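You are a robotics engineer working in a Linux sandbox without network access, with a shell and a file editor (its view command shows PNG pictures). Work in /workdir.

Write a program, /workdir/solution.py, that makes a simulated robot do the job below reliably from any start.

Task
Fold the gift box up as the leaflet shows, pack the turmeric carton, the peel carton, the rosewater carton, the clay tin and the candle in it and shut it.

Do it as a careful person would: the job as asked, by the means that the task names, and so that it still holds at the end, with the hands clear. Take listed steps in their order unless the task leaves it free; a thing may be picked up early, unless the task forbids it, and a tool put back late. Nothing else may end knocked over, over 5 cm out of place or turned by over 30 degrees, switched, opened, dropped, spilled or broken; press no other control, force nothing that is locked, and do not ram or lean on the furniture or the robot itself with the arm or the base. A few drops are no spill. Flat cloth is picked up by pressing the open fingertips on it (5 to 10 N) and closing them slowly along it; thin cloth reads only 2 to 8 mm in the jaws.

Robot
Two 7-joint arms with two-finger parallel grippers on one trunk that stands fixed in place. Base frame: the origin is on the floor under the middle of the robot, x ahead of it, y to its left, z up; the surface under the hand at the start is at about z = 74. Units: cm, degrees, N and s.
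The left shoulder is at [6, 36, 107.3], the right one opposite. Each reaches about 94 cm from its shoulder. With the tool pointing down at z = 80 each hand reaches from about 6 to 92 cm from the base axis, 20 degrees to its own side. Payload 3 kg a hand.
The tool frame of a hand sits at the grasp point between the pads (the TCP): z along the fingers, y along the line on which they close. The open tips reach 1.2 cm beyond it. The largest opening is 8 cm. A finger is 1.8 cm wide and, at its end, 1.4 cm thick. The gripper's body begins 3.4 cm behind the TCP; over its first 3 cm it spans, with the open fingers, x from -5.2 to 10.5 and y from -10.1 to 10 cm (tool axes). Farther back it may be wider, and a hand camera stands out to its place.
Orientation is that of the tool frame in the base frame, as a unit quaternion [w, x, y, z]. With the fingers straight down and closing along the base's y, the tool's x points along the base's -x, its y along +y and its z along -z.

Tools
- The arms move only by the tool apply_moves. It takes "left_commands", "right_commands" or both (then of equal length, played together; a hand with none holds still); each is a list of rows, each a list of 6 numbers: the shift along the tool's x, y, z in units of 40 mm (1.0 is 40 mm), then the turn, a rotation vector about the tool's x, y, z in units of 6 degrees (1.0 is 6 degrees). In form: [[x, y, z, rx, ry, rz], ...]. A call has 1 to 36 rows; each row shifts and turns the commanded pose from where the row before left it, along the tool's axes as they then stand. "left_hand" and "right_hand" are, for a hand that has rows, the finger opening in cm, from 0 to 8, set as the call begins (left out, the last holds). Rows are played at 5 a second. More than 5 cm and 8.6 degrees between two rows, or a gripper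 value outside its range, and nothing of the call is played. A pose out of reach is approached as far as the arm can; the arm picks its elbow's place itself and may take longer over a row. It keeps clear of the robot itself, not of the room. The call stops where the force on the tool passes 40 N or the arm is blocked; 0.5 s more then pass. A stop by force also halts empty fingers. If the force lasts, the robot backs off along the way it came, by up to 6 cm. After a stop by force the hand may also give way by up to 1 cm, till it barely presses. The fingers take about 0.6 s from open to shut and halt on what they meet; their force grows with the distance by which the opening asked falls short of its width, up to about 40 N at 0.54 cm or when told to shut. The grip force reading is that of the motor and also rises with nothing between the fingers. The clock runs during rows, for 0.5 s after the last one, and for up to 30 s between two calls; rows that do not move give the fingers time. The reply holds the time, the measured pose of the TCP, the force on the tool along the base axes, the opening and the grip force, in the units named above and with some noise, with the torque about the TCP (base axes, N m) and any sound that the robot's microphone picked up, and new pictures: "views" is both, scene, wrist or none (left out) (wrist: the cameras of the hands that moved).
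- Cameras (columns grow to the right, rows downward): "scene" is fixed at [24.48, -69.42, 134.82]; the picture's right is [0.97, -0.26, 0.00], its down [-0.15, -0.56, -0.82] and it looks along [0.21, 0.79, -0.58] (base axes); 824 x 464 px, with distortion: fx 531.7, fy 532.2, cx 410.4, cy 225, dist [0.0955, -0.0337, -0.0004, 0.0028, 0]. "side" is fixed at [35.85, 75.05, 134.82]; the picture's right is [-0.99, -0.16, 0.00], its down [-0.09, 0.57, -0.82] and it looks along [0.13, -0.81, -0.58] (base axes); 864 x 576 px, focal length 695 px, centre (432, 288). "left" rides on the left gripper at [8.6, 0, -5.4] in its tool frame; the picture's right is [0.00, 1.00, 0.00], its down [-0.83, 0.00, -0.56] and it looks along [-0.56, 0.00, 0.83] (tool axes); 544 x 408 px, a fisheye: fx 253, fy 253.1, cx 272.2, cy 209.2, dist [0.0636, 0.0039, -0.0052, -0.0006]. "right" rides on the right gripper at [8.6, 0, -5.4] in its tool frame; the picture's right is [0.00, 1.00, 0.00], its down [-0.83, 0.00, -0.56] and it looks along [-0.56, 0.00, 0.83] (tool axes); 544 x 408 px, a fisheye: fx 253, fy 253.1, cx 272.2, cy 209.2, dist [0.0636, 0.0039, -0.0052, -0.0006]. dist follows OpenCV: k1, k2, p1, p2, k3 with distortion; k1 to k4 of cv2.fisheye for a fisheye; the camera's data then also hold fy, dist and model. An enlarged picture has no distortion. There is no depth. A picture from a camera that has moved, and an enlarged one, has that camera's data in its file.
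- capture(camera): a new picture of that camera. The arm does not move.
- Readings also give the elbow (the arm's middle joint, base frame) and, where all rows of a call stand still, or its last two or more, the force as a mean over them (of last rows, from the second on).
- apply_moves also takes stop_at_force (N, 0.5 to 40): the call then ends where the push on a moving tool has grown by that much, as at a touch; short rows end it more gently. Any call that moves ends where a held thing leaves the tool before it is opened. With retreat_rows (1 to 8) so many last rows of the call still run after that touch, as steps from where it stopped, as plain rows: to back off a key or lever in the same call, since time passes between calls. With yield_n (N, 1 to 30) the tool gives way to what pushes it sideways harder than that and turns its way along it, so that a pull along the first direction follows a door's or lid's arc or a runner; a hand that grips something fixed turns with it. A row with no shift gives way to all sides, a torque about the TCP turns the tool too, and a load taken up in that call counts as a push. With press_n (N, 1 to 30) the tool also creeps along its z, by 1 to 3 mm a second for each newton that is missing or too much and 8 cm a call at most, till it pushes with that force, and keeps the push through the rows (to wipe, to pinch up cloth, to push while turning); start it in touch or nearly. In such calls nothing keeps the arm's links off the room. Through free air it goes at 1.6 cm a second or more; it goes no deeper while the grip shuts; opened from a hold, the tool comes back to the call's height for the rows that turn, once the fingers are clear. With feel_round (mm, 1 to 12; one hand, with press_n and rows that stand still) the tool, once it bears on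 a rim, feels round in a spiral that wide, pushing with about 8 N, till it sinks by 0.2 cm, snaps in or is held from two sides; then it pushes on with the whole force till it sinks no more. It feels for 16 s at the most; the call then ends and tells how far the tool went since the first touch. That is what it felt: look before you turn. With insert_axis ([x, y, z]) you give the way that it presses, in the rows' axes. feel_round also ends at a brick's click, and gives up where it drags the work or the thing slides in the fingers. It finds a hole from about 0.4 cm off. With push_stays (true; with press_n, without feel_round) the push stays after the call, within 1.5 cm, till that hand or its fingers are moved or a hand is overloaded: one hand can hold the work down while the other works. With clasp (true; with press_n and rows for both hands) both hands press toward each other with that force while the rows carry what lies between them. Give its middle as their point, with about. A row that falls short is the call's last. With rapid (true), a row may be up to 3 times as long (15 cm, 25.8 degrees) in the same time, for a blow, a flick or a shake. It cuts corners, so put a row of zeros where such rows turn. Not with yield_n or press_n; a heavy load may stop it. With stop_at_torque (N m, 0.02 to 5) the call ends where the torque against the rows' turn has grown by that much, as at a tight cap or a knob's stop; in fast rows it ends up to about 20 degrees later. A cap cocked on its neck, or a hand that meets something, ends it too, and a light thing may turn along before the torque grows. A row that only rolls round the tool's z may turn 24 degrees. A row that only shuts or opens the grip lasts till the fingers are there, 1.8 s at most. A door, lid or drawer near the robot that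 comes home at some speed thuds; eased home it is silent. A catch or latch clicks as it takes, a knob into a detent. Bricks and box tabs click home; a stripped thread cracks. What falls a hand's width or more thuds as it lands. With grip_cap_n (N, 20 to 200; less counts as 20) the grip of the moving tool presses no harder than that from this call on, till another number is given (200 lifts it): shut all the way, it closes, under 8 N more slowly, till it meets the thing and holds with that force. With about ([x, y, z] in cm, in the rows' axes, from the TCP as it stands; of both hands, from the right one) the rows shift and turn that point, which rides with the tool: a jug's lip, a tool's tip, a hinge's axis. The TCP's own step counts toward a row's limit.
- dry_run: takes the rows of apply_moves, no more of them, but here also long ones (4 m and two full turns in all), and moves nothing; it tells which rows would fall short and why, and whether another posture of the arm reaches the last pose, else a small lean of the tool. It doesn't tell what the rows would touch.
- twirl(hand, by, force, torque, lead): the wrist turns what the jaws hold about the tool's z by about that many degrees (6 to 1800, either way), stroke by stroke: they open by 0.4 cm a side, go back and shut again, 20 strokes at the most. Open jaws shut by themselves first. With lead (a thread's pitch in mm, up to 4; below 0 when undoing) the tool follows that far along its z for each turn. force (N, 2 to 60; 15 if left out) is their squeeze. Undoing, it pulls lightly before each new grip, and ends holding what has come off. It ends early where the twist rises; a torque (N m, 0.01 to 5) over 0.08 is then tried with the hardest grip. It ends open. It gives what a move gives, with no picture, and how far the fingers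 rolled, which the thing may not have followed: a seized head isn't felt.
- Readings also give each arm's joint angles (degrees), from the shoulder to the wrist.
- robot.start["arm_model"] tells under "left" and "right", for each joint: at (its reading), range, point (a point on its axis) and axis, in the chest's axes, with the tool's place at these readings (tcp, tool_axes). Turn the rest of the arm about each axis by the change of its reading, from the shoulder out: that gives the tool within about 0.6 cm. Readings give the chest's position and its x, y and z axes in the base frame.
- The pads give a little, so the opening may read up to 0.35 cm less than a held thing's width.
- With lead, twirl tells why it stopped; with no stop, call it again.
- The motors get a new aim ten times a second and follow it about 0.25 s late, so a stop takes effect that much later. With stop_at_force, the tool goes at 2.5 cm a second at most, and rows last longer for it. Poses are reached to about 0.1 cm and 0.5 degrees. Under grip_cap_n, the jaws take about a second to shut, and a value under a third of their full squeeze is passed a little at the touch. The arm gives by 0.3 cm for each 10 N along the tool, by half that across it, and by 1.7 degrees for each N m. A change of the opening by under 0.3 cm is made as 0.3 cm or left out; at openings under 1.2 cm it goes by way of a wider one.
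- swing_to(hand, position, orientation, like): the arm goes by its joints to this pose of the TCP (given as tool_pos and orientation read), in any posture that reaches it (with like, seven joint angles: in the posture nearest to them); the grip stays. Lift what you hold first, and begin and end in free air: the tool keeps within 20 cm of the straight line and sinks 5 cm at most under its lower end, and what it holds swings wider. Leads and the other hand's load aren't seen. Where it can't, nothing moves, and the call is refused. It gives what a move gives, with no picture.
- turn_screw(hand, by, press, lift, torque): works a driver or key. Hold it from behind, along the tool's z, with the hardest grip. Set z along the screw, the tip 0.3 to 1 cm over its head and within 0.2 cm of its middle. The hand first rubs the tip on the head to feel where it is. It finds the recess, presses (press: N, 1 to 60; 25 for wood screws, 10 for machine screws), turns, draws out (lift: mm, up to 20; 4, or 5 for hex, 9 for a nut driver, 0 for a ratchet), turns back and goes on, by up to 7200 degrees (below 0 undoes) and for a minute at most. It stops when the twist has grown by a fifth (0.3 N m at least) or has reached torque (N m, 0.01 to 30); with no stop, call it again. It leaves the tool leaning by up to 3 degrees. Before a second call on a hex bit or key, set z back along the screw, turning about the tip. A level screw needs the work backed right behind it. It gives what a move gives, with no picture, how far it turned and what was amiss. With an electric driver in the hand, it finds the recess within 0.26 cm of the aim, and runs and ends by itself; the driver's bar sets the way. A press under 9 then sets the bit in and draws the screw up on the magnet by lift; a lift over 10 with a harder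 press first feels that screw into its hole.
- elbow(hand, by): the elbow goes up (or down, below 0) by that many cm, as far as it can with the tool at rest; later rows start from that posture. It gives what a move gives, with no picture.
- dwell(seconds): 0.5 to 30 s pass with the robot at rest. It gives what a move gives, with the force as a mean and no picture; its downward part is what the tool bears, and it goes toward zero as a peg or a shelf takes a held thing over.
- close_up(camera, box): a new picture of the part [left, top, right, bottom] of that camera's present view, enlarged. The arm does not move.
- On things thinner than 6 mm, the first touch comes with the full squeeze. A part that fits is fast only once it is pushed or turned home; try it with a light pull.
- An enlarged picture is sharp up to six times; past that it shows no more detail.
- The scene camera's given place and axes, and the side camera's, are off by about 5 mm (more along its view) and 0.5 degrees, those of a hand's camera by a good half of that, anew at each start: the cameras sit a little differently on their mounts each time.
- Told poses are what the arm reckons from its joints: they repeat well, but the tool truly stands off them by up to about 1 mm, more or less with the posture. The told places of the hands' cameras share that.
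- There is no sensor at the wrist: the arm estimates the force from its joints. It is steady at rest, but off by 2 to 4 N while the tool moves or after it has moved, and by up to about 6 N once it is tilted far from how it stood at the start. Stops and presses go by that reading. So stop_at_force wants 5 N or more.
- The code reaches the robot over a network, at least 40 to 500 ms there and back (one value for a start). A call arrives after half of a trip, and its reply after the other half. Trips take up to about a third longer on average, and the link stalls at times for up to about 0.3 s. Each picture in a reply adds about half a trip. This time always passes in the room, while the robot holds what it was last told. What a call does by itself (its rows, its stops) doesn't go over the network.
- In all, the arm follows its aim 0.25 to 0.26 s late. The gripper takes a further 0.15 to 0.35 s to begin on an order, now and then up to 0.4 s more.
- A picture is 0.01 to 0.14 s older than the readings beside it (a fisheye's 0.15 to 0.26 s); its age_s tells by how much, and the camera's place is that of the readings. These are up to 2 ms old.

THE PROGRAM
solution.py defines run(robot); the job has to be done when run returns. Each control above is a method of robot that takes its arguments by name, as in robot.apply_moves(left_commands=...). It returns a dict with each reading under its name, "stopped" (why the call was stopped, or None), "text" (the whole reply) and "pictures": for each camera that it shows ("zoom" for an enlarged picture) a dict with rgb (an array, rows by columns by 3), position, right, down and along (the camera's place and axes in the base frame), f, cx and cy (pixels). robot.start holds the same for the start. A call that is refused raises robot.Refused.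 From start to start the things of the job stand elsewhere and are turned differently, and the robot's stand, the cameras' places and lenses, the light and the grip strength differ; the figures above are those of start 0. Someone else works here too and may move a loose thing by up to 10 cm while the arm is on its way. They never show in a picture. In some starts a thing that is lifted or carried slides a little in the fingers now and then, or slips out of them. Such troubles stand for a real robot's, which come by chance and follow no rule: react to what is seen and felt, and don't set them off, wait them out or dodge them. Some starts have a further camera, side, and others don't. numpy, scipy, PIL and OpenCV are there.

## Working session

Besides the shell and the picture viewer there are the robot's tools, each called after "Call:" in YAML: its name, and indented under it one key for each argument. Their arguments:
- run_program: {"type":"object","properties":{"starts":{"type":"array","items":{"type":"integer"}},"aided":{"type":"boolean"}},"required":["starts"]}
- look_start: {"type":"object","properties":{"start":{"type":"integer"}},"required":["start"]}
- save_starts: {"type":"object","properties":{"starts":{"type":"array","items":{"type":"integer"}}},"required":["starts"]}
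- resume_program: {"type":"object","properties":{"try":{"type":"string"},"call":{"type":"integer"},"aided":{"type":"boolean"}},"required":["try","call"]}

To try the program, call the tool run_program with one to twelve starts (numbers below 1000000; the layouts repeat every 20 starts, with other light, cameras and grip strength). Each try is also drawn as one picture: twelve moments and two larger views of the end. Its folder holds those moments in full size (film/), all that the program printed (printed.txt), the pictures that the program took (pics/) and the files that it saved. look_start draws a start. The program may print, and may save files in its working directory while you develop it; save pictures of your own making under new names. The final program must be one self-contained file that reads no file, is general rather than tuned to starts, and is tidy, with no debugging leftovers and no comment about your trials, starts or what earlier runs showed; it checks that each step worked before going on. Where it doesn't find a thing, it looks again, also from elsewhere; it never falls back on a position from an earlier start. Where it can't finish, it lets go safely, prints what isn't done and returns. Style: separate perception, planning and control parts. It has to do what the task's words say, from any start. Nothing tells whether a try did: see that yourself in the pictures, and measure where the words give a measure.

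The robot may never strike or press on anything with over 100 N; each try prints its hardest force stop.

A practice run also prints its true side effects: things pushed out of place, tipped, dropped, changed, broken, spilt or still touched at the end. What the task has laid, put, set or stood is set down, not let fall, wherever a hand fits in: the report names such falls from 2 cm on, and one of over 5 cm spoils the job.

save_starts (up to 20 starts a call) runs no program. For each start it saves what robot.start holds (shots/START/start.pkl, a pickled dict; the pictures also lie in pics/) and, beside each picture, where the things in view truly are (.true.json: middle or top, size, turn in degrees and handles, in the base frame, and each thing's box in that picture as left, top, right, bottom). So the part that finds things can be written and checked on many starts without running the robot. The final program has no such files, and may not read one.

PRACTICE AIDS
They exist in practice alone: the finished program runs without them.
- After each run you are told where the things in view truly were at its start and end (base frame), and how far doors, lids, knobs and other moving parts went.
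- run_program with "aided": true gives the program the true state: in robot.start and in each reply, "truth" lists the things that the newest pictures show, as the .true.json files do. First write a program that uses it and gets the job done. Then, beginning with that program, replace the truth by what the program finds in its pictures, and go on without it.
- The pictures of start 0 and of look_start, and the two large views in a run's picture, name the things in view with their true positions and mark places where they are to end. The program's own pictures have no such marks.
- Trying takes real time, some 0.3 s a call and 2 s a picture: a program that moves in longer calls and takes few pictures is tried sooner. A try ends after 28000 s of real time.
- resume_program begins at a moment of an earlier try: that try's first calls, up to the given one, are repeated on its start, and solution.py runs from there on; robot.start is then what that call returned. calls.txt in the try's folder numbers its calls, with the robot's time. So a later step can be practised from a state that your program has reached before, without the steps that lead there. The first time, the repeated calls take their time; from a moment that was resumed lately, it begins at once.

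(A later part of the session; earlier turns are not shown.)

Call:
run_program:
  starts: [0,1,4,5,6,7,8,9,10,11,12,13]
  aided: true

```text
start 0: the program ran to its end; ended at 19 s after 12 calls; force stops 0; side effects: none; picture: runs/057_start0/film.png
truly, at the start (base frame, cm): gift box middle [40.2, -0.8, 74.1], turned -72.0 degrees; turmeric carton middle [46.2, 22.1, 74.9], turned 153.0 degrees; gift box inside top [40.4, -0.7, 74.3], turned -72.0 degrees; peel carton middle [37.5, 28.2, 74.9], turned -155.0 degrees; rosewater carton middle [64.0, 24.2, 74.9], turned -172.0 degrees; clay tin middle [29.1, -24.7, 74.8], turned 159.0 degrees; candle middle [38.3, -23.6, 74.8], turned -138.0 degrees; gift box left lid wing middle [55.7, 14.3, 74.1], turned to 0.0 degrees (shut 90.0, open 0.0); gift box left back ear middle [46.2, 12.3, 74.1], turned to 0.0 degrees (shut 90.0, open 0.0); gift box right back ear middle [52.8, -7.8, 74.1], turned to 0.0 degrees (shut 90.0, open 0.0); gift box lid middle [58.4, 5.2, 74.1], turned to 0.0 degrees (shut 90.0, open 0.0); gift box right side middle [43.5, -10.8, 74.1], turned to -0.0 degrees (shut 90.0, open 0.0); gift box left side middle [36.9, 9.2, 74.1], turned to -0.0 degrees (shut 90.0, open 0.0); gift box lid flap middle [66.8, 7.9, 74.1], turned to 0.0 degrees (shut 90.0, open 0.0); gift box back wall middle [49.6, 2.3, 74.1], turned to -0.0 degrees (shut 90.0, open 0.0); gift box right lid wing middle [61.6, -3.8, 74.1], turned to 0.0 degrees (shut 90.0, open 0.0)
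truly, at the end (base frame, cm): gift box middle [40.2, -0.8, 74.1], turned -72.0 degrees; turmeric carton middle [46.2, 22.1, 74.9], turned 153.0 degrees; gift box inside top [40.4, -0.7, 74.3], turned -72.0 degrees; peel carton middle [37.5, 28.2, 74.9], turned -155.0 degrees; rosewater carton middle [64.0, 24.2, 74.9], turned -172.0 degrees; clay tin middle [29.1, -24.7, 74.8], turned 159.0 degrees; candle middle [38.3, -23.6, 74.8], turned -138.0 degrees; gift box right side middle [43.5, -10.8, 74.1], turned to -0.0 degrees (shut 90.0, open 0.0); gift box left back ear middle [46.2, 12.3, 74.1], turned to 0.0 degrees (shut 90.0, open 0.0); gift box left side middle [36.9, 9.2, 74.1], turned to -0.0 degrees (shut 90.0, open 0.0); gift box right front ear middle [34.0, -13.9, 74.1], turned to -0.0 degrees (shut 90.0, open 0.0); gift box right back ear middle [52.8, -7.8, 74.1], turned to 0.0 degrees (shut 90.0, open 0.0); gift box left lid wing middle [55.7, 14.3, 74.1], turned to 0.0 degrees (shut 90.0, open 0.0); gift box back wall middle [49.6, 2.3, 74.1], turned to -0.0 degrees (shut 90.0, open 0.0); gift box front wall middle [30.9, -3.9, 74.1], turned to -0.0 degrees (shut 90.0, open 0.0); gift box wall top middle [28.3, -4.7, 74.1], turned to -0.0 degrees (shut 90.0, open 0.0)
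truly, parts that move: gift box left lid wing turns from 90 (shut) to 0 (open) degrees: 0 at the start, 0 to 0 on the way, 0 at the end; gift box left back ear turns from 90 (shut) to 0 (open) degrees: 0 at the start, 0 to 0 on the way, 0 at the end; gift box right back ear turns from 90 (shut) to 0 (open) degrees: 0 at the start, 0 to 0 on the way, 0 at the end; gift box lid turns from 90 (shut) to 0 (open) degrees: 0 at the start, 0 to 0 on the way, 0 at the end; gift box right side turns from 90 (shut) to 0 (open) degrees: -0 at the start, -0 to -0 on the way, -0 at the end; gift box left side turns from 90 (shut) to 0 (open) degrees: -0 at the start, -0 to -0 on the way, -0 at the end; gift box lid flap turns from 90 (shut) to 0 (open) degrees: 0 at the start, 0 to 0 on the way, 0 at the end; gift box back wall turns from 90 (shut) to 0 (open) degrees: -0 at the start, -0 to -0 on the way, -0 at the end
The box is folded, packed and shut.
calls 12 time None

start 1: the program ran to its end; ended at 17 s after 12 calls; force stops 0; side effects: none; picture: runs/057_start1/film.png
truly, at the start (base frame, cm): gift box middle [37.3, 1.0, 74.1], turned -106.0 degrees; turmeric carton middle [46.4, 21.2, 74.9], turned 1.0 degrees; gift box inside top [37.4, 0.9, 74.3], turned -106.0 degrees; peel carton middle [33.0, 26.4, 74.9], turned 62.0 degrees; rosewater carton middle [49.2, 30.7, 74.9], turned 16.0 degrees; clay tin middle [38.4, -21.9, 74.8], turned -73.0 degrees; candle middle [55.4, -25.6, 74.8], turned -81.0 degrees; gift box right lid wing middle [53.3, -13.6, 74.1], turned to 0.0 degrees (shut 90.0, open 0.0); gift box left back ear middle [49.6, 8.4, 74.1], turned to 0.0 degrees (shut 90.0, open 0.0); gift box left side middle [40.2, 11.1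, 74.1], turned to -0.0 degrees (shut 90.0, open 0.0); gift box lid flap middle [64.1, -6.8, 74.1], turned to 0.0 degrees (shut 90.0, open 0.0); gift box right back ear middle [43.7, -11.9, 74.1], turned to 0.0 degrees (shut 90.0, open 0.0); gift box lid middle [55.6, -4.3, 74.1], turned to 0.0 degrees (shut 90.0, open 0.0); gift box left front ear middle [30.6, 13.9, 74.1], turned to -0.0 degrees (shut 90.0, open 0.0); gift box left lid wing middle [58.6, 4.7, 74.1], turned to 0.0 degrees (shut 90.0, open 0.0); gift box back wall middle [46.7, -1.7, 74.1], turned to -0.0 degrees (shut 90.0, open 0.0)
truly, at the end (base frame, cm): gift box middle [37.3, 1.0, 74.1], turned -106.0 degrees; turmeric carton middle [46.4, 21.2, 74.9], turned 1.0 degrees; gift box inside top [37.4, 0.9, 74.3], turned -106.0 degrees; peel carton middle [33.0, 26.4, 74.9], turned 62.0 degrees; rosewater carton middle [49.2, 30.7, 74.9], turned 16.0 degrees; clay tin middle [38.4, -21.9, 74.8], turned -73.0 degrees; candle middle [55.4, -25.6, 74.8], turned -81.0 degrees; gift box right back ear middle [43.7, -11.9, 74.1], turned to 0.0 degrees (shut 90.0, open 0.0); gift box left side middle [40.2, 11.1, 74.1], turned to -0.0 degrees (shut 90.0, open 0.0); gift box left back ear middle [49.6, 8.4, 74.1], turned to 0.0 degrees (shut 90.0, open 0.0); gift box right side middle [34.3, -9.2, 74.1], turned to 0.0 degrees (shut 90.0, open 0.0); gift box right lid wing middle [53.3, -13.6, 74.1], turned to 0.0 degrees (shut 90.0, open 0.0); gift box left front ear middle [30.6, 13.9, 74.1], turned to -0.0 degrees (shut 90.0, open 0.0); gift box back wall middle [46.7, -1.7, 74.1], turned to -0.0 degrees (shut 90.0, open 0.0); gift box lid middle [55.6, -4.3, 74.1], turned to 0.0 degrees (shut 90.0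, open 0.0); gift box left lid wing middle [58.6, 4.7, 74.1], turned to 0.0 degrees (shut 90.0, open 0.0)
truly, parts that move: gift box right lid wing turns from 90 (shut) to 0 (open) degrees: 0 at the start, 0 to 0 on the way, 0 at the end; gift box left back ear turns from 90 (shut) to 0 (open) degrees: 0 at the start, 0 to 0 on the way, 0 at the end; gift box left side turns from 90 (shut) to 0 (open) degrees: -0 at the start, -0 to -0 on the way, -0 at the end; gift box lid flap turns from 90 (shut) to 0 (open) degrees: 0 at the start, 0 to 0 on the way, 0 at the end; gift box right back ear turns from 90 (shut) to 0 (open) degrees: 0 at the start, 0 to 0 on the way, 0 at the end; gift box lid turns from 90 (shut) to 0 (open) degrees: 0 at the start, 0 to 0 on the way, 0 at the end; gift box left front ear turns from 90 (shut) to 0 (open) degrees: -0 at the start, -0 to -0 on the way, -0 at the end; gift box left lid wing turns from 90 (shut) to 0 (open) degrees: 0 at the start, 0 to 0 on the way, 0 at the end
The box is folded, packed and shut.
calls 12 time None

start 4: the program ran to its end; ended at 17 s after 12 calls; force stops 0; side effects: none; picture: runs/057_start4/film.png
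truly, at the start (base frame, cm): gift box middle [41.0, -0.3, 74.1], turned -103.0 degrees; turmeric carton middle [55.4, 15.5, 74.9], turned -69.0 degrees; gift box inside top [41.1, -0.3, 74.3], turned -103.0 degrees; peel carton middle [49.4, 26.0, 74.9], turned 19.0 degrees; rosewater carton middle [41.0, 19.1, 74.9], turned 56.0 degrees; clay tin middle [56.5, -21.1, 74.8], turned -142.0 degrees; candle middle [32.1, -18.3, 74.8], turned 134.0 degrees; gift box right lid wing middle [57.8, -13.8, 74.1], turned to 0.0 degrees (shut 90.0, open 0.0); gift box right back ear middle [48.2, -12.7, 74.1], turned to 0.0 degrees (shut 90.0, open 0.0); gift box left side middle [43.2, 10.0, 74.1], turned to -0.0 degrees (shut 90.0, open 0.0); gift box lid middle [59.6, -4.4, 74.1], turned to 0.0 degrees (shut 90.0, open 0.0); gift box left front ear middle [33.5, 12.2, 74.1], turned to -0.0 degrees (shut 90.0, open 0.0); gift box lid flap middle [68.3, -6.4, 74.1], turned to 0.0 degrees (shut 90.0, open 0.0); gift box left back ear middle [52.8, 7.9, 74.1], turned to 0.0 degrees (shut 90.0, open 0.0); gift box back wall middle [50.5, -2.4, 74.1], turned to -0.0 degrees (shut 90.0, open 0.0); gift box right side middle [38.7, -10.6, 74.1], turned to -0.0 degrees (shut 90.0, open 0.0)
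truly, at the end (base frame, cm): gift box middle [41.0, -0.3, 74.1], turned -103.0 degrees; turmeric carton middle [55.4, 15.5, 74.9], turned -69.0 degrees; gift box inside top [41.1, -0.3, 74.3], turned -103.0 degrees; peel carton middle [49.4, 26.0, 74.9], turned 19.0 degrees; rosewater carton middle [41.0, 19.1, 74.9], turned 56.0 degrees; clay tin middle [56.5, -21.1, 74.8], turned -142.0 degrees; candle middle [32.1, -18.3, 74.8], turned 134.0 degrees; gift box left side middle [43.2, 10.0, 74.1], turned to -0.0 degrees (shut 90.0, open 0.0); gift box right back ear middle [48.2, -12.7, 74.1], turned to 0.0 degrees (shut 90.0, open 0.0); gift box right side middle [38.7, -10.6, 74.1], turned to -0.0 degrees (shut 90.0, open 0.0); gift box left front ear middle [33.5, 12.2, 74.1], turned to -0.0 degrees (shut 90.0, open 0.0); gift box left back ear middle [52.8, 7.9, 74.1], turned to 0.0 degrees (shut 90.0, open 0.0); gift box back wall middle [50.5, -2.4, 74.1], turned to -0.0 degrees (shut 90.0, open 0.0); gift box right lid wing middle [57.8, -13.8, 74.1], turned to 0.0 degrees (shut 90.0, open 0.0); gift box right front ear middle [28.9, -8.4, 74.1], turned to -0.0 degrees (shut 90.0, open 0.0); gift box front wall middle [31.4, 1.9, 74.1], turned to -0.0 degrees (shut 90.0, open 0.0)
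truly, parts that move: gift box right lid wing turns from 90 (shut) to 0 (open) degrees: 0 at the start, 0 to 0 on the way, 0 at the end; gift box right back ear turns from 90 (shut) to 0 (open) degrees: 0 at the start, 0 to 0 on the way, 0 at the end; gift box left side turns from 90 (shut) to 0 (open) degrees: -0 at the start, -0 to -0 on the way, -0 at the end; gift box lid turns from 90 (shut) to 0 (open) degrees: 0 at the start, 0 to 0 on the way, 0 at the end; gift box left front ear turns from 90 (shut) to 0 (open) degrees: -0 at the start, -0 to -0 on the way, -0 at the end; gift box lid flap turns from 90 (shut) to 0 (open) degrees: 0 at the start, 0 to 0 on the way, 0 at the end; gift box left back ear turns from 90 (shut) to 0 (open) degrees: 0 at the start, 0 to 0 on the way, 0 at the end; gift box back wall turns from 90 (shut) to 0 (open) degrees: -0 at the start, -0 to -0 on the way, -0 at the end
The box is folded, packed and shut.
calls 12 time None

start 5: the program ran to its end; ended at 17 s after 12 calls; force stops 0; side effects: none; picture: runs/057_start5/film.png
truly, at the start (base frame, cm): gift box middle [45.4, -1.7, 74.1], turned -82.0 degrees; turmeric carton middle [50.8, 23.8, 74.9], turned 115.0 degrees; gift box inside top [45.5, -1.7, 74.3], turned -82.0 degrees; peel carton middle [34.7, 24.2, 74.9], turned 78.0 degrees; rosewater carton middle [29.8, 16.3, 74.9], turned 2.0 degrees; clay tin middle [49.5, -20.5, 74.8], turned 38.0 degrees; candle middle [61.8, -22.3, 74.8], turned -109.0 degrees; gift box right back ear middle [56.4, -10.9, 74.1], turned to 0.0 degrees (shut 90.0, open 0.0); gift box right side middle [46.8, -12.2, 74.1], turned to -0.0 degrees (shut 90.0, open 0.0); gift box left back ear middle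 [53.6, 10.0, 74.1], turned to 0.0 degrees (shut 90.0, open 0.0); gift box right lid wing middle [65.9, -8.6, 74.1], turned to 0.0 degrees (shut 90.0, open 0.0); gift box left lid wing middle [63.4, 10.3, 74.1], turned to 0.0 degrees (shut 90.0, open 0.0); gift box left side middle [44.0, 8.7, 74.1], turned to -0.0 degrees (shut 90.0, open 0.0); dish lid middle [52.5, 48.5, 75.4], turned -90.0 degrees; gift box back wall middle [55.1, -0.4, 74.1], turned to -0.0 degrees (shut 90.0, open 0.0); gift box right front ear middle [36.9, -13.5, 74.1], turned to -0.0 degrees (shut 90.0, open 0.0)
truly, at the end (base frame, cm): gift box middle [45.4, -1.7, 74.1], turned -82.0 degrees; turmeric carton middle [50.8, 23.8, 74.9], turned 115.0 degrees; gift box inside top [45.5, -1.7, 74.3], turned -82.0 degrees; peel carton middle [34.7, 24.2, 74.9], turned 78.0 degrees; rosewater carton middle [29.8, 16.3, 74.9], turned 2.0 degrees; clay tin middle [49.5, -20.5, 74.8], turned 38.0 degrees; candle middle [61.8, -22.3, 74.8], turned -109.0 degrees; gift box right side middle [46.8, -12.2, 74.1], turned to -0.0 degrees (shut 90.0, open 0.0); gift box left side middle [44.0, 8.7, 74.1], turned to -0.0 degrees (shut 90.0, open 0.0); gift box right front ear middle [36.9, -13.5, 74.1], turned to -0.0 degrees (shut 90.0, open 0.0); gift box left front ear middle [34.1, 7.4, 74.1], turned to -0.0 degrees (shut 90.0, open 0.0); gift box left back ear middle [53.6, 10.0, 74.1], turned to 0.0 degrees (shut 90.0, open 0.0); gift box front wall middle [35.6, -3.0, 74.1], turned to -0.0 degrees (shut 90.0, open 0.0); gift box right back ear middle [56.4, -10.9, 74.1], turned to 0.0 degrees (shut 90.0, open 0.0); gift box wall top middle [32.9, -3.4, 74.1], turned to -0.0 degrees (shut 90.0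, open 0.0); gift box inner wall middle [30.2, -3.7, 74.1], turned to 0.0 degrees (shut 90.0, open 0.0)
truly, parts that move: gift box right back ear turns from 90 (shut) to 0 (open) degrees: 0 at the start, 0 to 0 on the way, 0 at the end; gift box right side turns from 90 (shut) to 0 (open) degrees: -0 at the start, -0 to -0 on the way, -0 at the end; gift box left back ear turns from 90 (shut) to 0 (open) degrees: 0 at the start, 0 to 0 on the way, 0 at the end; gift box right lid wing turns from 90 (shut) to 0 (open) degrees: 0 at the start, 0 to 0 on the way, 0 at the end; gift box left lid wing turns from 90 (shut) to 0 (open) degrees: 0 at the start, 0 to 0 on the way, 0 at the end; gift box left side turns from 90 (shut) to 0 (open) degrees: -0 at the start, -0 to -0 on the way, -0 at the end; gift box back wall turns from 90 (shut) to 0 (open) degrees: -0 at the start, -0 to -0 on the way, -0 at the end; gift box right front ear turns from 90 (shut) to 0 (open) degrees: -0 at the start, -0 to -0 on the way, -0 at the end
The box is folded, packed and shut.
calls 12 time None

start 6: the program ran to its end; ended at 22 s after 12 calls; force stops 0; side effects: none; picture: runs/057_start6/film.png
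truly, at the start (base frame, cm): gift box middle [43.6, -4.9, 74.1], turned -110.0 degrees; turmeric carton middle [28.7, 16.6, 74.9], turned -65.0 degrees; gift box inside top [43.7, -5.0, 74.3], turned -110.0 degrees; peel carton middle [63.9, 6.2, 74.9], turned 140.0 degrees; rosewater carton middle [41.1, 25.8, 74.9], turned -5.0 degrees; clay tin middle [50.6, -28.1, 74.8], turned -95.0 degrees; candle middle [51.9, -37.3, 74.8], turned 170.0 degrees; gift box right lid wing middle [58.5, -20.5, 74.1], turned to 0.0 degrees (shut 90.0, open 0.0); gift box right back ear middle [49.1, -18.2, 74.1], turned to 0.0 degrees (shut 90.0, open 0.0); gift box lid flap middle [69.8, -14.6, 74.1], turned to 0.0 degrees (shut 90.0, open 0.0); gift box lid middle [61.5, -11.5, 74.1], turned to 0.0 degrees (shut 90.0, open 0.0); gift box left side middle [47.2, 5.0, 74.1], turned to -0.0 degrees (shut 90.0, open 0.0); dish lid middle [52.5, 48.5, 75.4], turned -90.0 degrees; gift box left back ear middle [56.4, 1.6, 74.1], turned to 0.0 degrees (shut 90.0, open 0.0); loofah pad middle [42.5, 45.5, 74.5], turned -90.0 degrees; gift box right side middle [39.9, -14.8, 74.1], turned to -0.0 degrees (shut 90.0, open 0.0)
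truly, at the end (base frame, cm): gift box middle [43.6, -4.9, 74.1], turned -110.0 degrees; turmeric carton middle [28.7, 16.6, 74.9], turned -65.0 degrees; gift box inside top [43.7, -5.0, 74.3], turned -110.0 degrees; peel carton middle [63.9, 6.2, 74.9], turned 140.0 degrees; rosewater carton middle [41.1, 25.8, 74.9], turned -5.0 degrees; clay tin middle [50.6, -28.1, 74.8], turned -95.0 degrees; candle middle [51.9, -37.3, 74.8], turned 170.0 degrees; gift box right side middle [39.9, -14.8, 74.1], turned to -0.0 degrees (shut 90.0, open 0.0); gift box right back ear middle [49.1, -18.2, 74.1], turned to 0.0 degrees (shut 90.0, open 0.0); gift box left front ear middle [37.8, 8.4, 74.1], turned to -0.0 degrees (shut 90.0, open 0.0); gift box left side middle [47.2, 5.0, 74.1], turned to -0.0 degrees (shut 90.0, open 0.0); gift box back wall middle [52.8, -8.3, 74.1], turned to -0.0 degrees (shut 90.0, open 0.0); gift box right front ear middle [30.5, -11.4, 74.1], turned to -0.0 degrees (shut 90.0, open 0.0); gift box front wall middle [34.3, -1.5, 74.1], turned to -0.0 degrees (shut 90.0, open 0.0); gift box right lid wing middle [58.5, -20.5, 74.1], turned to 0.0 degrees (shut 90.0, open 0.0); gift box wall top middle [31.8, -0.6, 74.1], turned to -0.0 degrees (shut 90.0, open 0.0)
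truly, parts that move: gift box right lid wing turns from 90 (shut) to 0 (open) degrees: 0 at the start, 0 to 0 on the way, 0 at the end; gift box right back ear turns from 90 (shut) to 0 (open) degrees: 0 at the start, 0 to 0 on the way, 0 at the end; gift box lid flap turns from 90 (shut) to 0 (open) degrees: 0 at the start, 0 to 0 on the way, 0 at the end; gift box lid turns from 90 (shut) to 0 (open) degrees: 0 at the start, 0 to 0 on the way, 0 at the end; gift box left side turns from 90 (shut) to 0 (open) degrees: -0 at the start, -0 to -0 on the way, -0 at the end; gift box left back ear turns from 90 (shut) to 0 (open) degrees: 0 at the start, 0 to 0 on the way, 0 at the end; gift box right side turns from 90 (shut) to 0 (open) degrees: -0 at the start, -0 to -0 on the way, -0 at the end; gift box left front ear turns from 90 (shut) to 0 (open) degrees: -0 at the start, -0 to -0 on the way, -0 at the end
The box is folded, packed and shut.
calls 12 time None

start 7: the program ran to its end; ended at 17 s after 12 calls; force stops 0; side effects: none; picture: runs/057_start7/film.png
truly, at the start (base frame, cm): gift box middle [43.2, -10.7, 74.1], turned -95.0 degrees; turmeric carton middle [45.3, 9.9, 74.9], turned 49.0 degrees; gift box inside top [43.4, -10.8, 74.3], turned -95.0 degrees; peel carton middle [42.9, 22.0, 74.9], turned 134.0 degrees; rosewater carton middle [31.1, 10.3, 74.9], turned -106.0 degrees; clay tin middle [50.4, -39.5, 74.8], turned 16.0 degrees; candle middle [39.8, -39.1, 74.8], turned -106.0 degrees; gift box left back ear middle [53.8, -1.0, 74.1], turned to 0.0 degrees (shut 90.0, open 0.0); gift box left lid wing middle [63.4, -2.9, 74.1], turned to 0.0 degrees (shut 90.0, open 0.0); gift box left side middle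 [44.1, -0.2, 74.1], turned to -0.0 degrees (shut 90.0, open 0.0); gift box right back ear middle [52.1, -22.1, 74.1], turned to 0.0 degrees (shut 90.0, open 0.0); gift box right side middle [42.4, -21.3, 74.1], turned to -0.0 degrees (shut 90.0, open 0.0); gift box right lid wing middle [61.8, -21.8, 74.1], turned to 0.0 degrees (shut 90.0, open 0.0); gift box back wall middle [53.0, -11.6, 74.1], turned to -0.0 degrees (shut 90.0, open 0.0); gift box lid middle [62.3, -12.3, 74.1], turned to 0.0 degrees (shut 90.0, open 0.0); gift box left front ear middle [34.1, 0.6, 74.1], turned to -0.0 degrees (shut 90.0, open 0.0)
truly, at the end (base frame, cm): gift box middle [43.2, -10.7, 74.1], turned -95.0 degrees; turmeric carton middle [45.3, 9.9, 74.9], turned 49.0 degrees; gift box inside top [43.4, -10.8, 74.3], turned -95.0 degrees; peel carton middle [42.9, 22.0, 74.9], turned 134.0 degrees; rosewater carton middle [31.1, 10.3, 74.9], turned -106.0 degrees; clay tin middle [50.4, -39.5, 74.8], turned 16.0 degrees; candle middle [39.8, -39.1, 74.8], turned -106.0 degrees; gift box right side middle [42.4, -21.3, 74.1], turned to -0.0 degrees (shut 90.0, open 0.0); gift box front wall middle [33.4, -9.9, 74.1], turned to -0.0 degrees (shut 90.0, open 0.0); gift box back wall middle [53.0, -11.6, 74.1], turned to -0.0 degrees (shut 90.0, open 0.0); gift box right back ear middle [52.1, -22.1, 74.1], turned to 0.0 degrees (shut 90.0, open 0.0); gift box right front ear middle [32.4, -20.4, 74.1], turned to -0.0 degrees (shut 90.0, open 0.0); gift box wall top middle [30.7, -9.7, 74.1], turned to -0.0 degrees (shut 90.0, open 0.0); gift box left side middle [44.1, -0.2, 74.1], turned to -0.0 degrees (shut 90.0, open 0.0); gift box inner wall middle [28.0, -9.5, 74.1], turned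 to 0.0 degrees (shut 90.0, open 0.0); gift box left front ear middle [34.1, 0.6, 74.1], turned to -0.0 degrees (shut 90.0, open 0.0)
truly, parts that move: gift box left back ear turns from 90 (shut) to 0 (open) degrees: 0 at the start, 0 to 0 on the way, 0 at the end; gift box left lid wing turns from 90 (shut) to 0 (open) degrees: 0 at the start, 0 to 0 on the way, 0 at the end; gift box left side turns from 90 (shut) to 0 (open) degrees: -0 at the start, -0 to -0 on the way, -0 at the end; gift box right back ear turns from 90 (shut) to 0 (open) degrees: 0 at the start, 0 to 0 on the way, 0 at the end; gift box right side turns from 90 (shut) to 0 (open) degrees: -0 at the start, -0 to -0 on the way, -0 at the end; gift box right lid wing turns from 90 (shut) to 0 (open) degrees: 0 at the start, 0 to 0 on the way, 0 at the end; gift box back wall turns from 90 (shut) to 0 (open) degrees: -0 at the start, -0 to -0 on the way, -0 at the end; gift box lid turns from 90 (shut) to 0 (open) degrees: 0 at the start, 0 to 0 on the way, 0 at the end
The box is folded, packed and shut.
calls 12 time None

start 8: the program ran to its end; ended at 18 s after 12 calls; force stops 0; side effects: none; picture: runs/057_start8/film.png
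truly, at the start (base frame, cm): gift box middle [55.3, -5.7, 74.1], turned 78.0 degrees; turmeric carton middle [29.4, 23.0, 74.9], turned -116.0 degrees; gift box inside top [55.1, -5.7, 74.3], turned 78.0 degrees; peel carton middle [43.1, 24.5, 74.9], turned -35.0 degrees; rosewater carton middle [51.8, 15.8, 74.9], turned -41.0 degrees; clay tin middle [48.2, -28.8, 74.8], turned -133.0 degrees; candle middle [38.8, -20.8, 74.8], turned -159.0 degrees; gift box left back ear middle [43.5, -14.1, 74.1], turned to 0.0 degrees (shut 90.0, open 0.0); gift box left side middle [53.1, -16.1, 74.1], turned to -0.0 degrees (shut 90.0, open 0.0); gift box left lid wing middle [34.3, -11.1, 74.1], turned to 0.0 degrees (shut 90.0, open 0.0); gift box left front ear middle [62.9, -18.1, 74.1], turned to -0.0 degrees (shut 90.0, open 0.0); gift box back wall middle [45.6, -3.7, 74.1], turned to -0.0 degrees (shut 90.0, open 0.0); gift box right side middle [57.4, 4.6, 74.1], turned to -0.0 degrees (shut 90.0, open 0.0); gift box lid middle [36.5, -1.8, 74.1], turned to 0.0 degrees (shut 90.0, open 0.0); gift box right back ear middle [47.9, 6.6, 74.1], turned to 0.0 degrees (shut 90.0, open 0.0); gift box front wall middle [64.9, -7.7, 74.1], turned to -0.0 degrees (shut 90.0, open 0.0)
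truly, at the end (base frame, cm): gift box middle [55.3, -5.7, 74.1], turned 78.0 degrees; turmeric carton middle [29.4, 23.0, 74.9], turned -116.0 degrees; gift box inside top [55.1, -5.7, 74.3], turned 78.0 degrees; peel carton middle [43.1, 24.5, 74.9], turned -35.0 degrees; rosewater carton middle [51.8, 15.8, 74.9], turned -41.0 degrees; clay tin middle [48.2, -28.8, 74.8], turned -133.0 degrees; candle middle [38.8, -20.8, 74.8], turned -159.0 degrees; gift box left back ear middle [43.5, -14.1, 74.1], turned to 0.0 degrees (shut 90.0, open 0.0); gift box right lid wing middle [38.2, 7.5, 74.1], turned to 0.0 degrees (shut 90.0, open 0.0); gift box right back ear middle [47.9, 6.6, 74.1], turned to 0.0 degrees (shut 90.0, open 0.0); gift box left lid wing middle [34.3, -11.1, 74.1], turned to 0.0 degrees (shut 90.0, open 0.0); gift box left side middle [53.1, -16.1, 74.1], turned to -0.0 degrees (shut 90.0, open 0.0); gift box back wall middle [45.6, -3.7, 74.1], turned to -0.0 degrees (shut 90.0, open 0.0); gift box lid middle [36.5, -1.8, 74.1], turned to 0.0 degrees (shut 90.0, open 0.0); gift box right side middle [57.4, 4.6, 74.1], turned to -0.0 degrees (shut 90.0, open 0.0); gift box left front ear middle [62.9, -18.1, 74.1], turned to -0.0 degrees (shut 90.0, open 0.0)
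truly, parts that move: gift box left back ear turns from 90 (shut) to 0 (open) degrees: 0 at the start, 0 to 0 on the way, 0 at the end; gift box left side turns from 90 (shut) to 0 (open) degrees: -0 at the start, -0 to -0 on the way, -0 at the end; gift box left lid wing turns from 90 (shut) to 0 (open) degrees: 0 at the start, 0 to 0 on the way, 0 at the end; gift box left front ear turns from 90 (shut) to 0 (open) degrees: -0 at the start, -0 to -0 on the way, -0 at the end; gift box back wall turns from 90 (shut) to 0 (open) degrees: -0 at the start, -0 to -0 on the way, -0 at the end; gift box right side turns from 90 (shut) to 0 (open) degrees: -0 at the start, -0 to -0 on the way, -0 at the end; gift box lid turns from 90 (shut) to 0 (open) degrees: 0 at the start, 0 to 0 on the way, 0 at the end; gift box right back ear turns from 90 (shut) to 0 (open) degrees: 0 at the start, 0 to 0 on the way, 0 at the end
The box is folded, packed and shut.
calls 12 time None

start 9: the program ran to its end; ended at 17 s after 12 calls; force stops 0; side effects: none; picture: runs/057_start9/film.png
truly, at the start (base frame, cm): gift box middle [44.7, -3.8, 74.1], turned -102.0 degrees; turmeric carton middle [32.3, 29.8, 74.9], turned -131.0 degrees; gift box inside top [44.8, -3.9, 74.3], turned -102.0 degrees; peel carton middle [54.7, 31.2, 74.9], turned 178.0 degrees; rosewater carton middle [64.1, 12.5, 74.9], turned 143.0 degrees; clay tin middle [29.3, -19.2, 74.8], turned -143.0 degrees; candle middle [33.7, -28.7, 74.8], turned -166.0 degrees; gift box right lid wing middle [61.7, -17.1, 74.1], turned to 0.0 degrees (shut 90.0, open 0.0); gift box lid middle [63.4, -7.7, 74.1], turned to 0.0 degrees (shut 90.0, open 0.0); gift box right back ear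 middle [52.1, -16.2, 74.1], turned to 0.0 degrees (shut 90.0, open 0.0); gift box lid flap middle [72.0, -9.5, 74.1], turned to 0.0 degrees (shut 90.0, open 0.0); dish lid middle [52.5, 53.5, 75.4], turned -90.0 degrees; gift box back wall middle [54.3, -5.8, 74.1], turned to -0.0 degrees (shut 90.0, open 0.0); loofah pad middle [42.5, 50.5, 74.5], turned -90.0 degrees; gift box left back ear middle [56.4, 4.5, 74.1], turned to 0.0 degrees (shut 90.0, open 0.0); gift box left side middle [46.8, 6.5, 74.1], turned to -0.0 degrees (shut 90.0, open 0.0)
truly, at the end (base frame, cm): gift box middle [44.7, -3.8, 74.1], turned -102.0 degrees; turmeric carton middle [32.3, 29.8, 74.9], turned -131.0 degrees; gift box inside top [44.8, -3.9, 74.3], turned -102.0 degrees; peel carton middle [54.7, 31.2, 74.9], turned 178.0 degrees; rosewater carton middle [64.1, 12.5, 74.9], turned 143.0 degrees; clay tin middle [29.3, -19.2, 74.8], turned -143.0 degrees; candle middle [33.7, -28.7, 74.8], turned -166.0 degrees; gift box right side middle [42.5, -14.2, 74.1], turned to -0.0 degrees (shut 90.0, open 0.0); gift box left front ear middle [37.0, 8.5, 74.1], turned to -0.0 degrees (shut 90.0, open 0.0); gift box left side middle [46.8, 6.5, 74.1], turned to -0.0 degrees (shut 90.0, open 0.0); gift box right back ear middle [52.1, -16.2, 74.1], turned to 0.0 degrees (shut 90.0, open 0.0); gift box right front ear middle [32.7, -12.1, 74.1], turned to -0.0 degrees (shut 90.0, open 0.0); gift box back wall middle [54.3, -5.8, 74.1], turned to -0.0 degrees (shut 90.0, open 0.0); gift box front wall middle [35.0, -1.8, 74.1], turned to -0.0 degrees (shut 90.0, open 0.0); gift box left back ear middle [56.4, 4.5, 74.1], turned to 0.0 degrees (shut 90.0, open 0.0); gift box wall top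 middle [32.4, -1.3, 74.1], turned to -0.0 degrees (shut 90.0, open 0.0)
truly, parts that move: gift box right lid wing turns from 90 (shut) to 0 (open) degrees: 0 at the start, 0 to 0 on the way, 0 at the end; gift box lid turns from 90 (shut) to 0 (open) degrees: 0 at the start, 0 to 0 on the way, 0 at the end; gift box right back ear turns from 90 (shut) to 0 (open) degrees: 0 at the start, 0 to 0 on the way, 0 at the end; gift box lid flap turns from 90 (shut) to 0 (open) degrees: 0 at the start, 0 to 0 on the way, 0 at the end; gift box back wall turns from 90 (shut) to 0 (open) degrees: -0 at the start, -0 to -0 on the way, -0 at the end; gift box left back ear turns from 90 (shut) to 0 (open) degrees: 0 at the start, 0 to 0 on the way, 0 at the end; gift box left side turns from 90 (shut) to 0 (open) degrees: -0 at the start, -0 to -0 on the way, -0 at the end; gift box right side turns from 90 (shut) to 0 (open) degrees: -0 at the start, -0 to -0 on the way, -0 at the end
The box is folded, packed and shut.
calls 12 time None

start 10: the program ran to its end; ended at 18 s after 12 calls; force stops 0; side effects: none; picture: runs/057_start10/film.png
truly, at the start (base frame, cm): gift box middle [44.2, -1.8, 74.1], turned -106.0 degrees; turmeric carton middle [41.7, 31.3, 74.9], turned 96.0 degrees; gift box inside top [44.3, -1.9, 74.3], turned -106.0 degrees; peel carton middle [45.2, 21.4, 74.9], turned 70.0 degrees; rosewater carton middle [32.2, 23.8, 74.9], turned -128.0 degrees; clay tin middle [30.3, -17.3, 74.8], turned -6.0 degrees; candle middle [42.2, -20.9, 74.8], turned -163.0 degrees; gift box right lid wing middle [60.3, -16.2, 74.1], turned to 0.0 degrees (shut 90.0, open 0.0); gift box right back ear middle [50.7, -14.6, 74.1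], turned to 0.0 degrees (shut 90.0, open 0.0); gift box lid middle [62.6, -7.0, 74.1], turned to 0.0 degrees (shut 90.0, open 0.0); gift box back wall middle [53.6, -4.5, 74.1], turned to -0.0 degrees (shut 90.0, open 0.0); gift box right side middle [41.3, -12.0, 74.1], turned to -0.0 degrees (shut 90.0, open 0.0); gift box lid flap middle [71.1, -9.4, 74.1], turned to 0.0 degrees (shut 90.0, open 0.0); dish lid middle [52.5, 53.5, 75.4], turned -90.0 degrees; gift box left lid wing middle [65.5, 2.1, 74.1], turned to 0.0 degrees (shut 90.0, open 0.0); gift box left back ear middle [56.4, 5.7, 74.1], turned to 0.0 degrees (shut 90.0, open 0.0)
truly, at the end (base frame, cm): gift box middle [44.2, -1.8, 74.1], turned -106.0 degrees; turmeric carton middle [41.7, 31.3, 74.9], turned 96.0 degrees; gift box inside top [44.3, -1.9, 74.3], turned -106.0 degrees; peel carton middle [45.2, 21.4, 74.9], turned 70.0 degrees; rosewater carton middle [32.2, 23.8, 74.9], turned -128.0 degrees; clay tin middle [30.3, -17.3, 74.8], turned -6.0 degrees; candle middle [42.2, -20.9, 74.8], turned -163.0 degrees; gift box right side middle [41.3, -12.0, 74.1], turned to -0.0 degrees (shut 90.0, open 0.0); gift box left front ear middle [37.4, 11.1, 74.1], turned to -0.0 degrees (shut 90.0, open 0.0); gift box left side middle [47.0, 8.4, 74.1], turned to -0.0 degrees (shut 90.0, open 0.0); gift box right back ear middle [50.7, -14.6, 74.1], turned to 0.0 degrees (shut 90.0, open 0.0); gift box right front ear middle [31.7, -9.3, 74.1], turned to -0.0 degrees (shut 90.0, open 0.0); gift box back wall middle [53.6, -4.5, 74.1], turned to -0.0 degrees (shut 90.0, open 0.0); gift box front wall middle [34.7, 0.9, 74.1], turned to -0.0 degrees (shut 90.0, open 0.0); gift box left back ear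 middle [56.4, 5.7, 74.1], turned to 0.0 degrees (shut 90.0, open 0.0); gift box wall top middle [32.1, 1.6, 74.1], turned to -0.0 degrees (shut 90.0, open 0.0)
truly, parts that move: gift box right lid wing turns from 90 (shut) to 0 (open) degrees: 0 at the start, 0 to 0 on the way, 0 at the end; gift box right back ear turns from 90 (shut) to 0 (open) degrees: 0 at the start, 0 to 0 on the way, 0 at the end; gift box lid turns from 90 (shut) to 0 (open) degrees: 0 at the start, 0 to 0 on the way, 0 at the end; gift box back wall turns from 90 (shut) to 0 (open) degrees: -0 at the start, -0 to -0 on the way, -0 at the end; gift box right side turns from 90 (shut) to 0 (open) degrees: -0 at the start, -0 to -0 on the way, -0 at the end; gift box lid flap turns from 90 (shut) to 0 (open) degrees: 0 at the start, 0 to 0 on the way, 0 at the end; gift box left lid wing turns from 90 (shut) to 0 (open) degrees: 0 at the start, 0 to 0 on the way, 0 at the end; gift box left back ear turns from 90 (shut) to 0 (open) degrees: 0 at the start, 0 to 0 on the way, 0 at the end
The box is folded, packed and shut.
calls 12 time None

start 11: the program ran to its end; ended at 19 s after 12 calls; force stops 0; side effects: none; picture: runs/057_start11/film.png
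truly, at the start (base frame, cm): gift box middle [46.8, 5.5, 74.1], turned -84.0 degrees; turmeric carton middle [50.7, 40.5, 74.9], turned 95.0 degrees; gift box inside top [47.0, 5.5, 74.3], turned -84.0 degrees; peel carton middle [49.1, 24.5, 74.9], turned 35.0 degrees; rosewater carton middle [63.1, 26.4, 74.9], turned 26.0 degrees; clay tin middle [28.8, -12.1, 74.8], turned 10.0 degrees; candle middle [51.6, -18.2, 74.8], turned -148.0 degrees; gift box left side middle [45.7, 16.0, 74.1], turned to -0.0 degrees (shut 90.0, open 0.0); gift box left back ear middle [55.5, 17.0, 74.1], turned to 0.0 degrees (shut 90.0, open 0.0); gift box right lid wing middle [67.1, -2.0, 74.1], turned to 0.0 degrees (shut 90.0, open 0.0); loofah pad middle [42.5, 60.5, 74.5], turned -90.0 degrees; gift box right back ear middle [57.6, -4.0, 74.1], turned to 0.0 degrees (shut 90.0, open 0.0); gift box left front ear middle [35.8, 15.0, 74.1], turned to -0.0 degrees (shut 90.0, open 0.0); dish lid middle [52.5, 63.5, 75.4], turned -90.0 degrees; gift box left lid wing middle [65.2, 16.9, 74.1], turned to 0.0 degrees (shut 90.0, open 0.0); gift box right side middle [47.8, -5.0, 74.1], turned to -0.0 degrees (shut 90.0, open 0.0)
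truly, at the end (base frame, cm): gift box middle [46.8, 5.5, 74.1], turned -84.0 degrees; turmeric carton middle [50.7, 40.5, 74.9], turned 95.0 degrees; gift box inside top [47.0, 5.5, 74.3], turned -84.0 degrees; peel carton middle [49.1, 24.5, 74.9], turned 35.0 degrees; rosewater carton middle [63.1, 26.4, 74.9], turned 26.0 degrees; clay tin middle [28.8, -12.1, 74.8], turned 10.0 degrees; candle middle [51.6, -18.2, 74.8], turned -148.0 degrees; gift box left side middle [45.7, 16.0, 74.1], turned to -0.0 degrees (shut 90.0, open 0.0); gift box left front ear middle [35.8, 15.0, 74.1], turned to -0.0 degrees (shut 90.0, open 0.0); gift box right front ear middle [37.9, -6.0, 74.1], turned to -0.0 degrees (shut 90.0, open 0.0); gift box right side middle [47.8, -5.0, 74.1], turned to -0.0 degrees (shut 90.0, open 0.0); gift box front wall middle [37.0, 4.5, 74.1], turned to -0.0 degrees (shut 90.0, open 0.0); gift box left back ear middle [55.5, 17.0, 74.1], turned to 0.0 degrees (shut 90.0, open 0.0); gift box wall top middle [34.3, 4.3, 74.1], turned to -0.0 degrees (shut 90.0, open 0.0); gift box inner wall middle [31.6, 4.0, 74.1], turned to 0.0 degrees (shut 90.0, open 0.0); gift box back wall middle [56.6, 6.5, 74.1], turned to -0.0 degrees (shut 90.0, open 0.0)
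truly, parts that move: gift box left side turns from 90 (shut) to 0 (open) degrees: -0 at the start, -0 to -0 on the way, -0 at the end; gift box left back ear turns from 90 (shut) to 0 (open) degrees: 0 at the start, 0 to 0 on the way, 0 at the end; gift box right lid wing turns from 90 (shut) to 0 (open) degrees: 0 at the start, 0 to 0 on the way, 0 at the end; gift box right back ear turns from 90 (shut) to 0 (open) degrees: 0 at the start, 0 to 0 on the way, 0 at the end; gift box left front ear turns from 90 (shut) to 0 (open) degrees: -0 at the start, -0 to -0 on the way, -0 at the end; gift box left lid wing turns from 90 (shut) to 0 (open) degrees: 0 at the start, 0 to 0 on the way, 0 at the end; gift box right side turns from 90 (shut) to 0 (open) degrees: -0 at the start, -0 to -0 on the way, -0 at the end; gift box right front ear turns from 90 (shut) to 0 (open) degrees: -0 at the start, -0 to -0 on the way, -0 at the end
The box is folded, packed and shut.
calls 12 time None

start 12: the program ran to its end; ended at 18 s after 12 calls; force stops 0; side effects: none; picture: runs/057_start12/film.png
truly, at the start (base frame, cm): gift box middle [42.3, -9.1, 74.1], turned -90.0 degrees; turmeric carton middle [31.9, 24.2, 74.9], turned 34.0 degrees; gift box inside top [42.4, -9.1, 74.3], turned -90.0 degrees; peel carton middle [34.4, 9.8, 74.9], turned -48.0 degrees; rosewater carton middle [51.7, 16.7, 74.9], turned -21.0 degrees; clay tin middle [46.4, -30.3, 74.8], turned 81.0 degrees; candle middle [32.7, -38.6, 74.8], turned 27.0 degrees; gift box right back ear middle [52.0, -19.7, 74.1], turned to 0.0 degrees (shut 90.0, open 0.0); gift box right lid wing middle [61.7, -18.7, 74.1], turned to 0.0 degrees (shut 90.0, open 0.0); gift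 box right side middle [42.2, -19.7, 74.1], turned to -0.0 degrees (shut 90.0, open 0.0); gift box left back ear middle [52.1, 1.4, 74.1], turned to 0.0 degrees (shut 90.0, open 0.0); gift box left lid wing middle [61.7, 0.3, 74.1], turned to 0.0 degrees (shut 90.0, open 0.0); gift box back wall middle [52.1, -9.1, 74.1], turned to -0.0 degrees (shut 90.0, open 0.0); gift box lid middle [61.4, -9.2, 74.1], turned to 0.0 degrees (shut 90.0, open 0.0); gift box right front ear middle [32.2, -19.6, 74.1], turned to -0.0 degrees (shut 90.0, open 0.0); gift box left side middle [42.3, 1.5, 74.1], turned to -0.0 degrees (shut 90.0, open 0.0)
truly, at the end (base frame, cm): gift box middle [42.3, -9.1, 74.1], turned -90.0 degrees; turmeric carton middle [31.9, 24.2, 74.9], turned 34.0 degrees; gift box inside top [42.4, -9.1, 74.3], turned -90.0 degrees; peel carton middle [34.4, 9.8, 74.9], turned -48.0 degrees; rosewater carton middle [51.7, 16.7, 74.9], turned -21.0 degrees; clay tin middle [46.4, -30.3, 74.8], turned 81.0 degrees; candle middle [32.7, -38.6, 74.8], turned 27.0 degrees; gift box right side middle [42.2, -19.7, 74.1], turned to -0.0 degrees (shut 90.0, open 0.0); gift box back wall middle [52.1, -9.1, 74.1], turned to -0.0 degrees (shut 90.0, open 0.0); gift box right back ear middle [52.0, -19.7, 74.1], turned to 0.0 degrees (shut 90.0, open 0.0); gift box front wall middle [32.4, -9.1, 74.1], turned to -0.0 degrees (shut 90.0, open 0.0); gift box right front ear middle [32.2, -19.6, 74.1], turned to -0.0 degrees (shut 90.0, open 0.0); gift box left side middle [42.3, 1.5, 74.1], turned to -0.0 degrees (shut 90.0, open 0.0); gift box wall top middle [29.7, -9.1, 74.1], turned to -0.0 degrees (shut 90.0, open 0.0); gift box left back ear middle [52.1, 1.4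, 74.1], turned to 0.0 degrees (shut 90.0, open 0.0); gift box left front ear middle [32.3, 1.5, 74.1], turned to -0.0 degrees (shut 90.0, open 0.0)
truly, parts that move: gift box right back ear turns from 90 (shut) to 0 (open) degrees: 0 at the start, 0 to 0 on the way, 0 at the end; gift box right lid wing turns from 90 (shut) to 0 (open) degrees: 0 at the start, 0 to 0 on the way, 0 at the end; gift box right side turns from 90 (shut) to 0 (open) degrees: -0 at the start, -0 to -0 on the way, -0 at the end; gift box left back ear turns from 90 (shut) to 0 (open) degrees: 0 at the start, 0 to 0 on the way, 0 at the end; gift box left lid wing turns from 90 (shut) to 0 (open) degrees: 0 at the start, 0 to 0 on the way, 0 at the end; gift box back wall turns from 90 (shut) to 0 (open) degrees: -0 at the start, -0 to -0 on the way, -0 at the end; gift box lid turns from 90 (shut) to 0 (open) degrees: 0 at the start, 0 to 0 on the way, 0 at the end; gift box right front ear turns from 90 (shut) to 0 (open) degrees: -0 at the start, -0 to -0 on the way, -0 at the end
The box is folded, packed and shut.
calls 12 time None

start 13: the program ran to its end; ended at 17 s after 12 calls; force stops 0; side effects: none; picture: runs/057_start13/film.png
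truly, at the start (base frame, cm): gift box middle [40.2, -2.3, 74.1], turned -78.0 degrees; turmeric carton middle [36.4, 18.2, 74.9], turned 41.0 degrees; gift box inside top [40.3, -2.3, 74.3], turned -78.0 degrees; peel carton middle [70.5, 25.2, 74.9], turned 136.0 degrees; rosewater carton middle [48.9, 23.9, 74.9], turned -5.0 degrees; clay tin middle [46.0, -22.2, 74.8], turned 2.0 degrees; candle middle [59.6, -26.4, 74.8], turned -73.0 degrees; gift box right back ear middle [51.9, -10.5, 74.1], turned to 0.0 degrees (shut 90.0, open 0.0); gift box left lid wing middle [57.1, 11.1, 74.1], turned to 0.0 degrees (shut 90.0, open 0.0); gift box right lid wing middle [61.2, -7.5, 74.1], turned to 0.0 degrees (shut 90.0, open 0.0); gift box right side middle [42.4, -12.6, 74.1], turned to -0.0 degrees (shut 90.0, open 0.0); gift box left back ear middle [47.5, 10.1, 74.1], turned to 0.0 degrees (shut 90.0, open 0.0); gift box lid flap middle [67.5, 3.6, 74.1], turned to 0.0 degrees (shut 90.0, open 0.0); dish lid middle [52.5, 53.5, 75.4], turned -90.0 degrees; gift box right front ear middle [32.6, -14.7, 74.1], turned to -0.0 degrees (shut 90.0, open 0.0); gift box lid middle [58.8, 1.7, 74.1], turned to 0.0 degrees (shut 90.0, open 0.0)
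truly, at the end (base frame, cm): gift box middle [40.2, -2.3, 74.1], turned -78.0 degrees; turmeric carton middle [36.4, 18.2, 74.9], turned 41.0 degrees; gift box inside top [40.3, -2.3, 74.3], turned -78.0 degrees; peel carton middle [70.5, 25.2, 74.9], turned 136.0 degrees; rosewater carton middle [48.9, 23.9, 74.9], turned -5.0 degrees; clay tin middle [46.0, -22.2, 74.8], turned 2.0 degrees; candle middle [59.6, -26.4, 74.8], turned -73.0 degrees; gift box right side middle [42.4, -12.6, 74.1], turned to -0.0 degrees (shut 90.0, open 0.0); gift box left back ear middle [47.5, 10.1, 74.1], turned to 0.0 degrees (shut 90.0, open 0.0); gift box left side middle [37.9, 8.0, 74.1], turned to -0.0 degrees (shut 90.0, open 0.0); gift box right back ear middle [51.9, -10.5, 74.1], turned to 0.0 degrees (shut 90.0, open 0.0); gift box right front ear middle [32.6, -14.7, 74.1], turned to -0.0 degrees (shut 90.0, open 0.0); gift box left lid wing middle [57.1, 11.1, 74.1], turned to 0.0 degrees (shut 90.0, open 0.0); gift box back wall middle [49.8, -0.2, 74.1], turned to -0.0 degrees (shut 90.0, open 0.0); gift box front wall middle [30.5, -4.4, 74.1], turned to -0.0 degrees (shut 90.0, open 0.0); gift box left front ear middle [28.1, 5.9, 74.1], turned to -0.0 degrees (shut 90.0, open 0.0)
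truly, parts that move: gift box right back ear turns from 90 (shut) to 0 (open) degrees: 0 at the start, 0 to 0 on the way, 0 at the end; gift box left lid wing turns from 90 (shut) to 0 (open) degrees: 0 at the start, 0 to 0 on the way, 0 at the end; gift box right lid wing turns from 90 (shut) to 0 (open) degrees: 0 at the start, 0 to 0 on the way, 0 at the end; gift box right side turns from 90 (shut) to 0 (open) degrees: -0 at the start, -0 to -0 on the way, -0 at the end; gift box left back ear turns from 90 (shut) to 0 (open) degrees: 0 at the start, 0 to 0 on the way, 0 at the end; gift box lid flap turns from 90 (shut) to 0 (open) degrees: 0 at the start, 0 to 0 on the way, 0 at the end; gift box right front ear turns from 90 (shut) to 0 (open) degrees: -0 at the start, -0 to -0 on the way, -0 at the end; gift box lid turns from 90 (shut) to 0 (open) degrees: 0 at the start, 0 to 0 on the way, 0 at the end
The box is folded, packed and shut.
calls 12 time None
```

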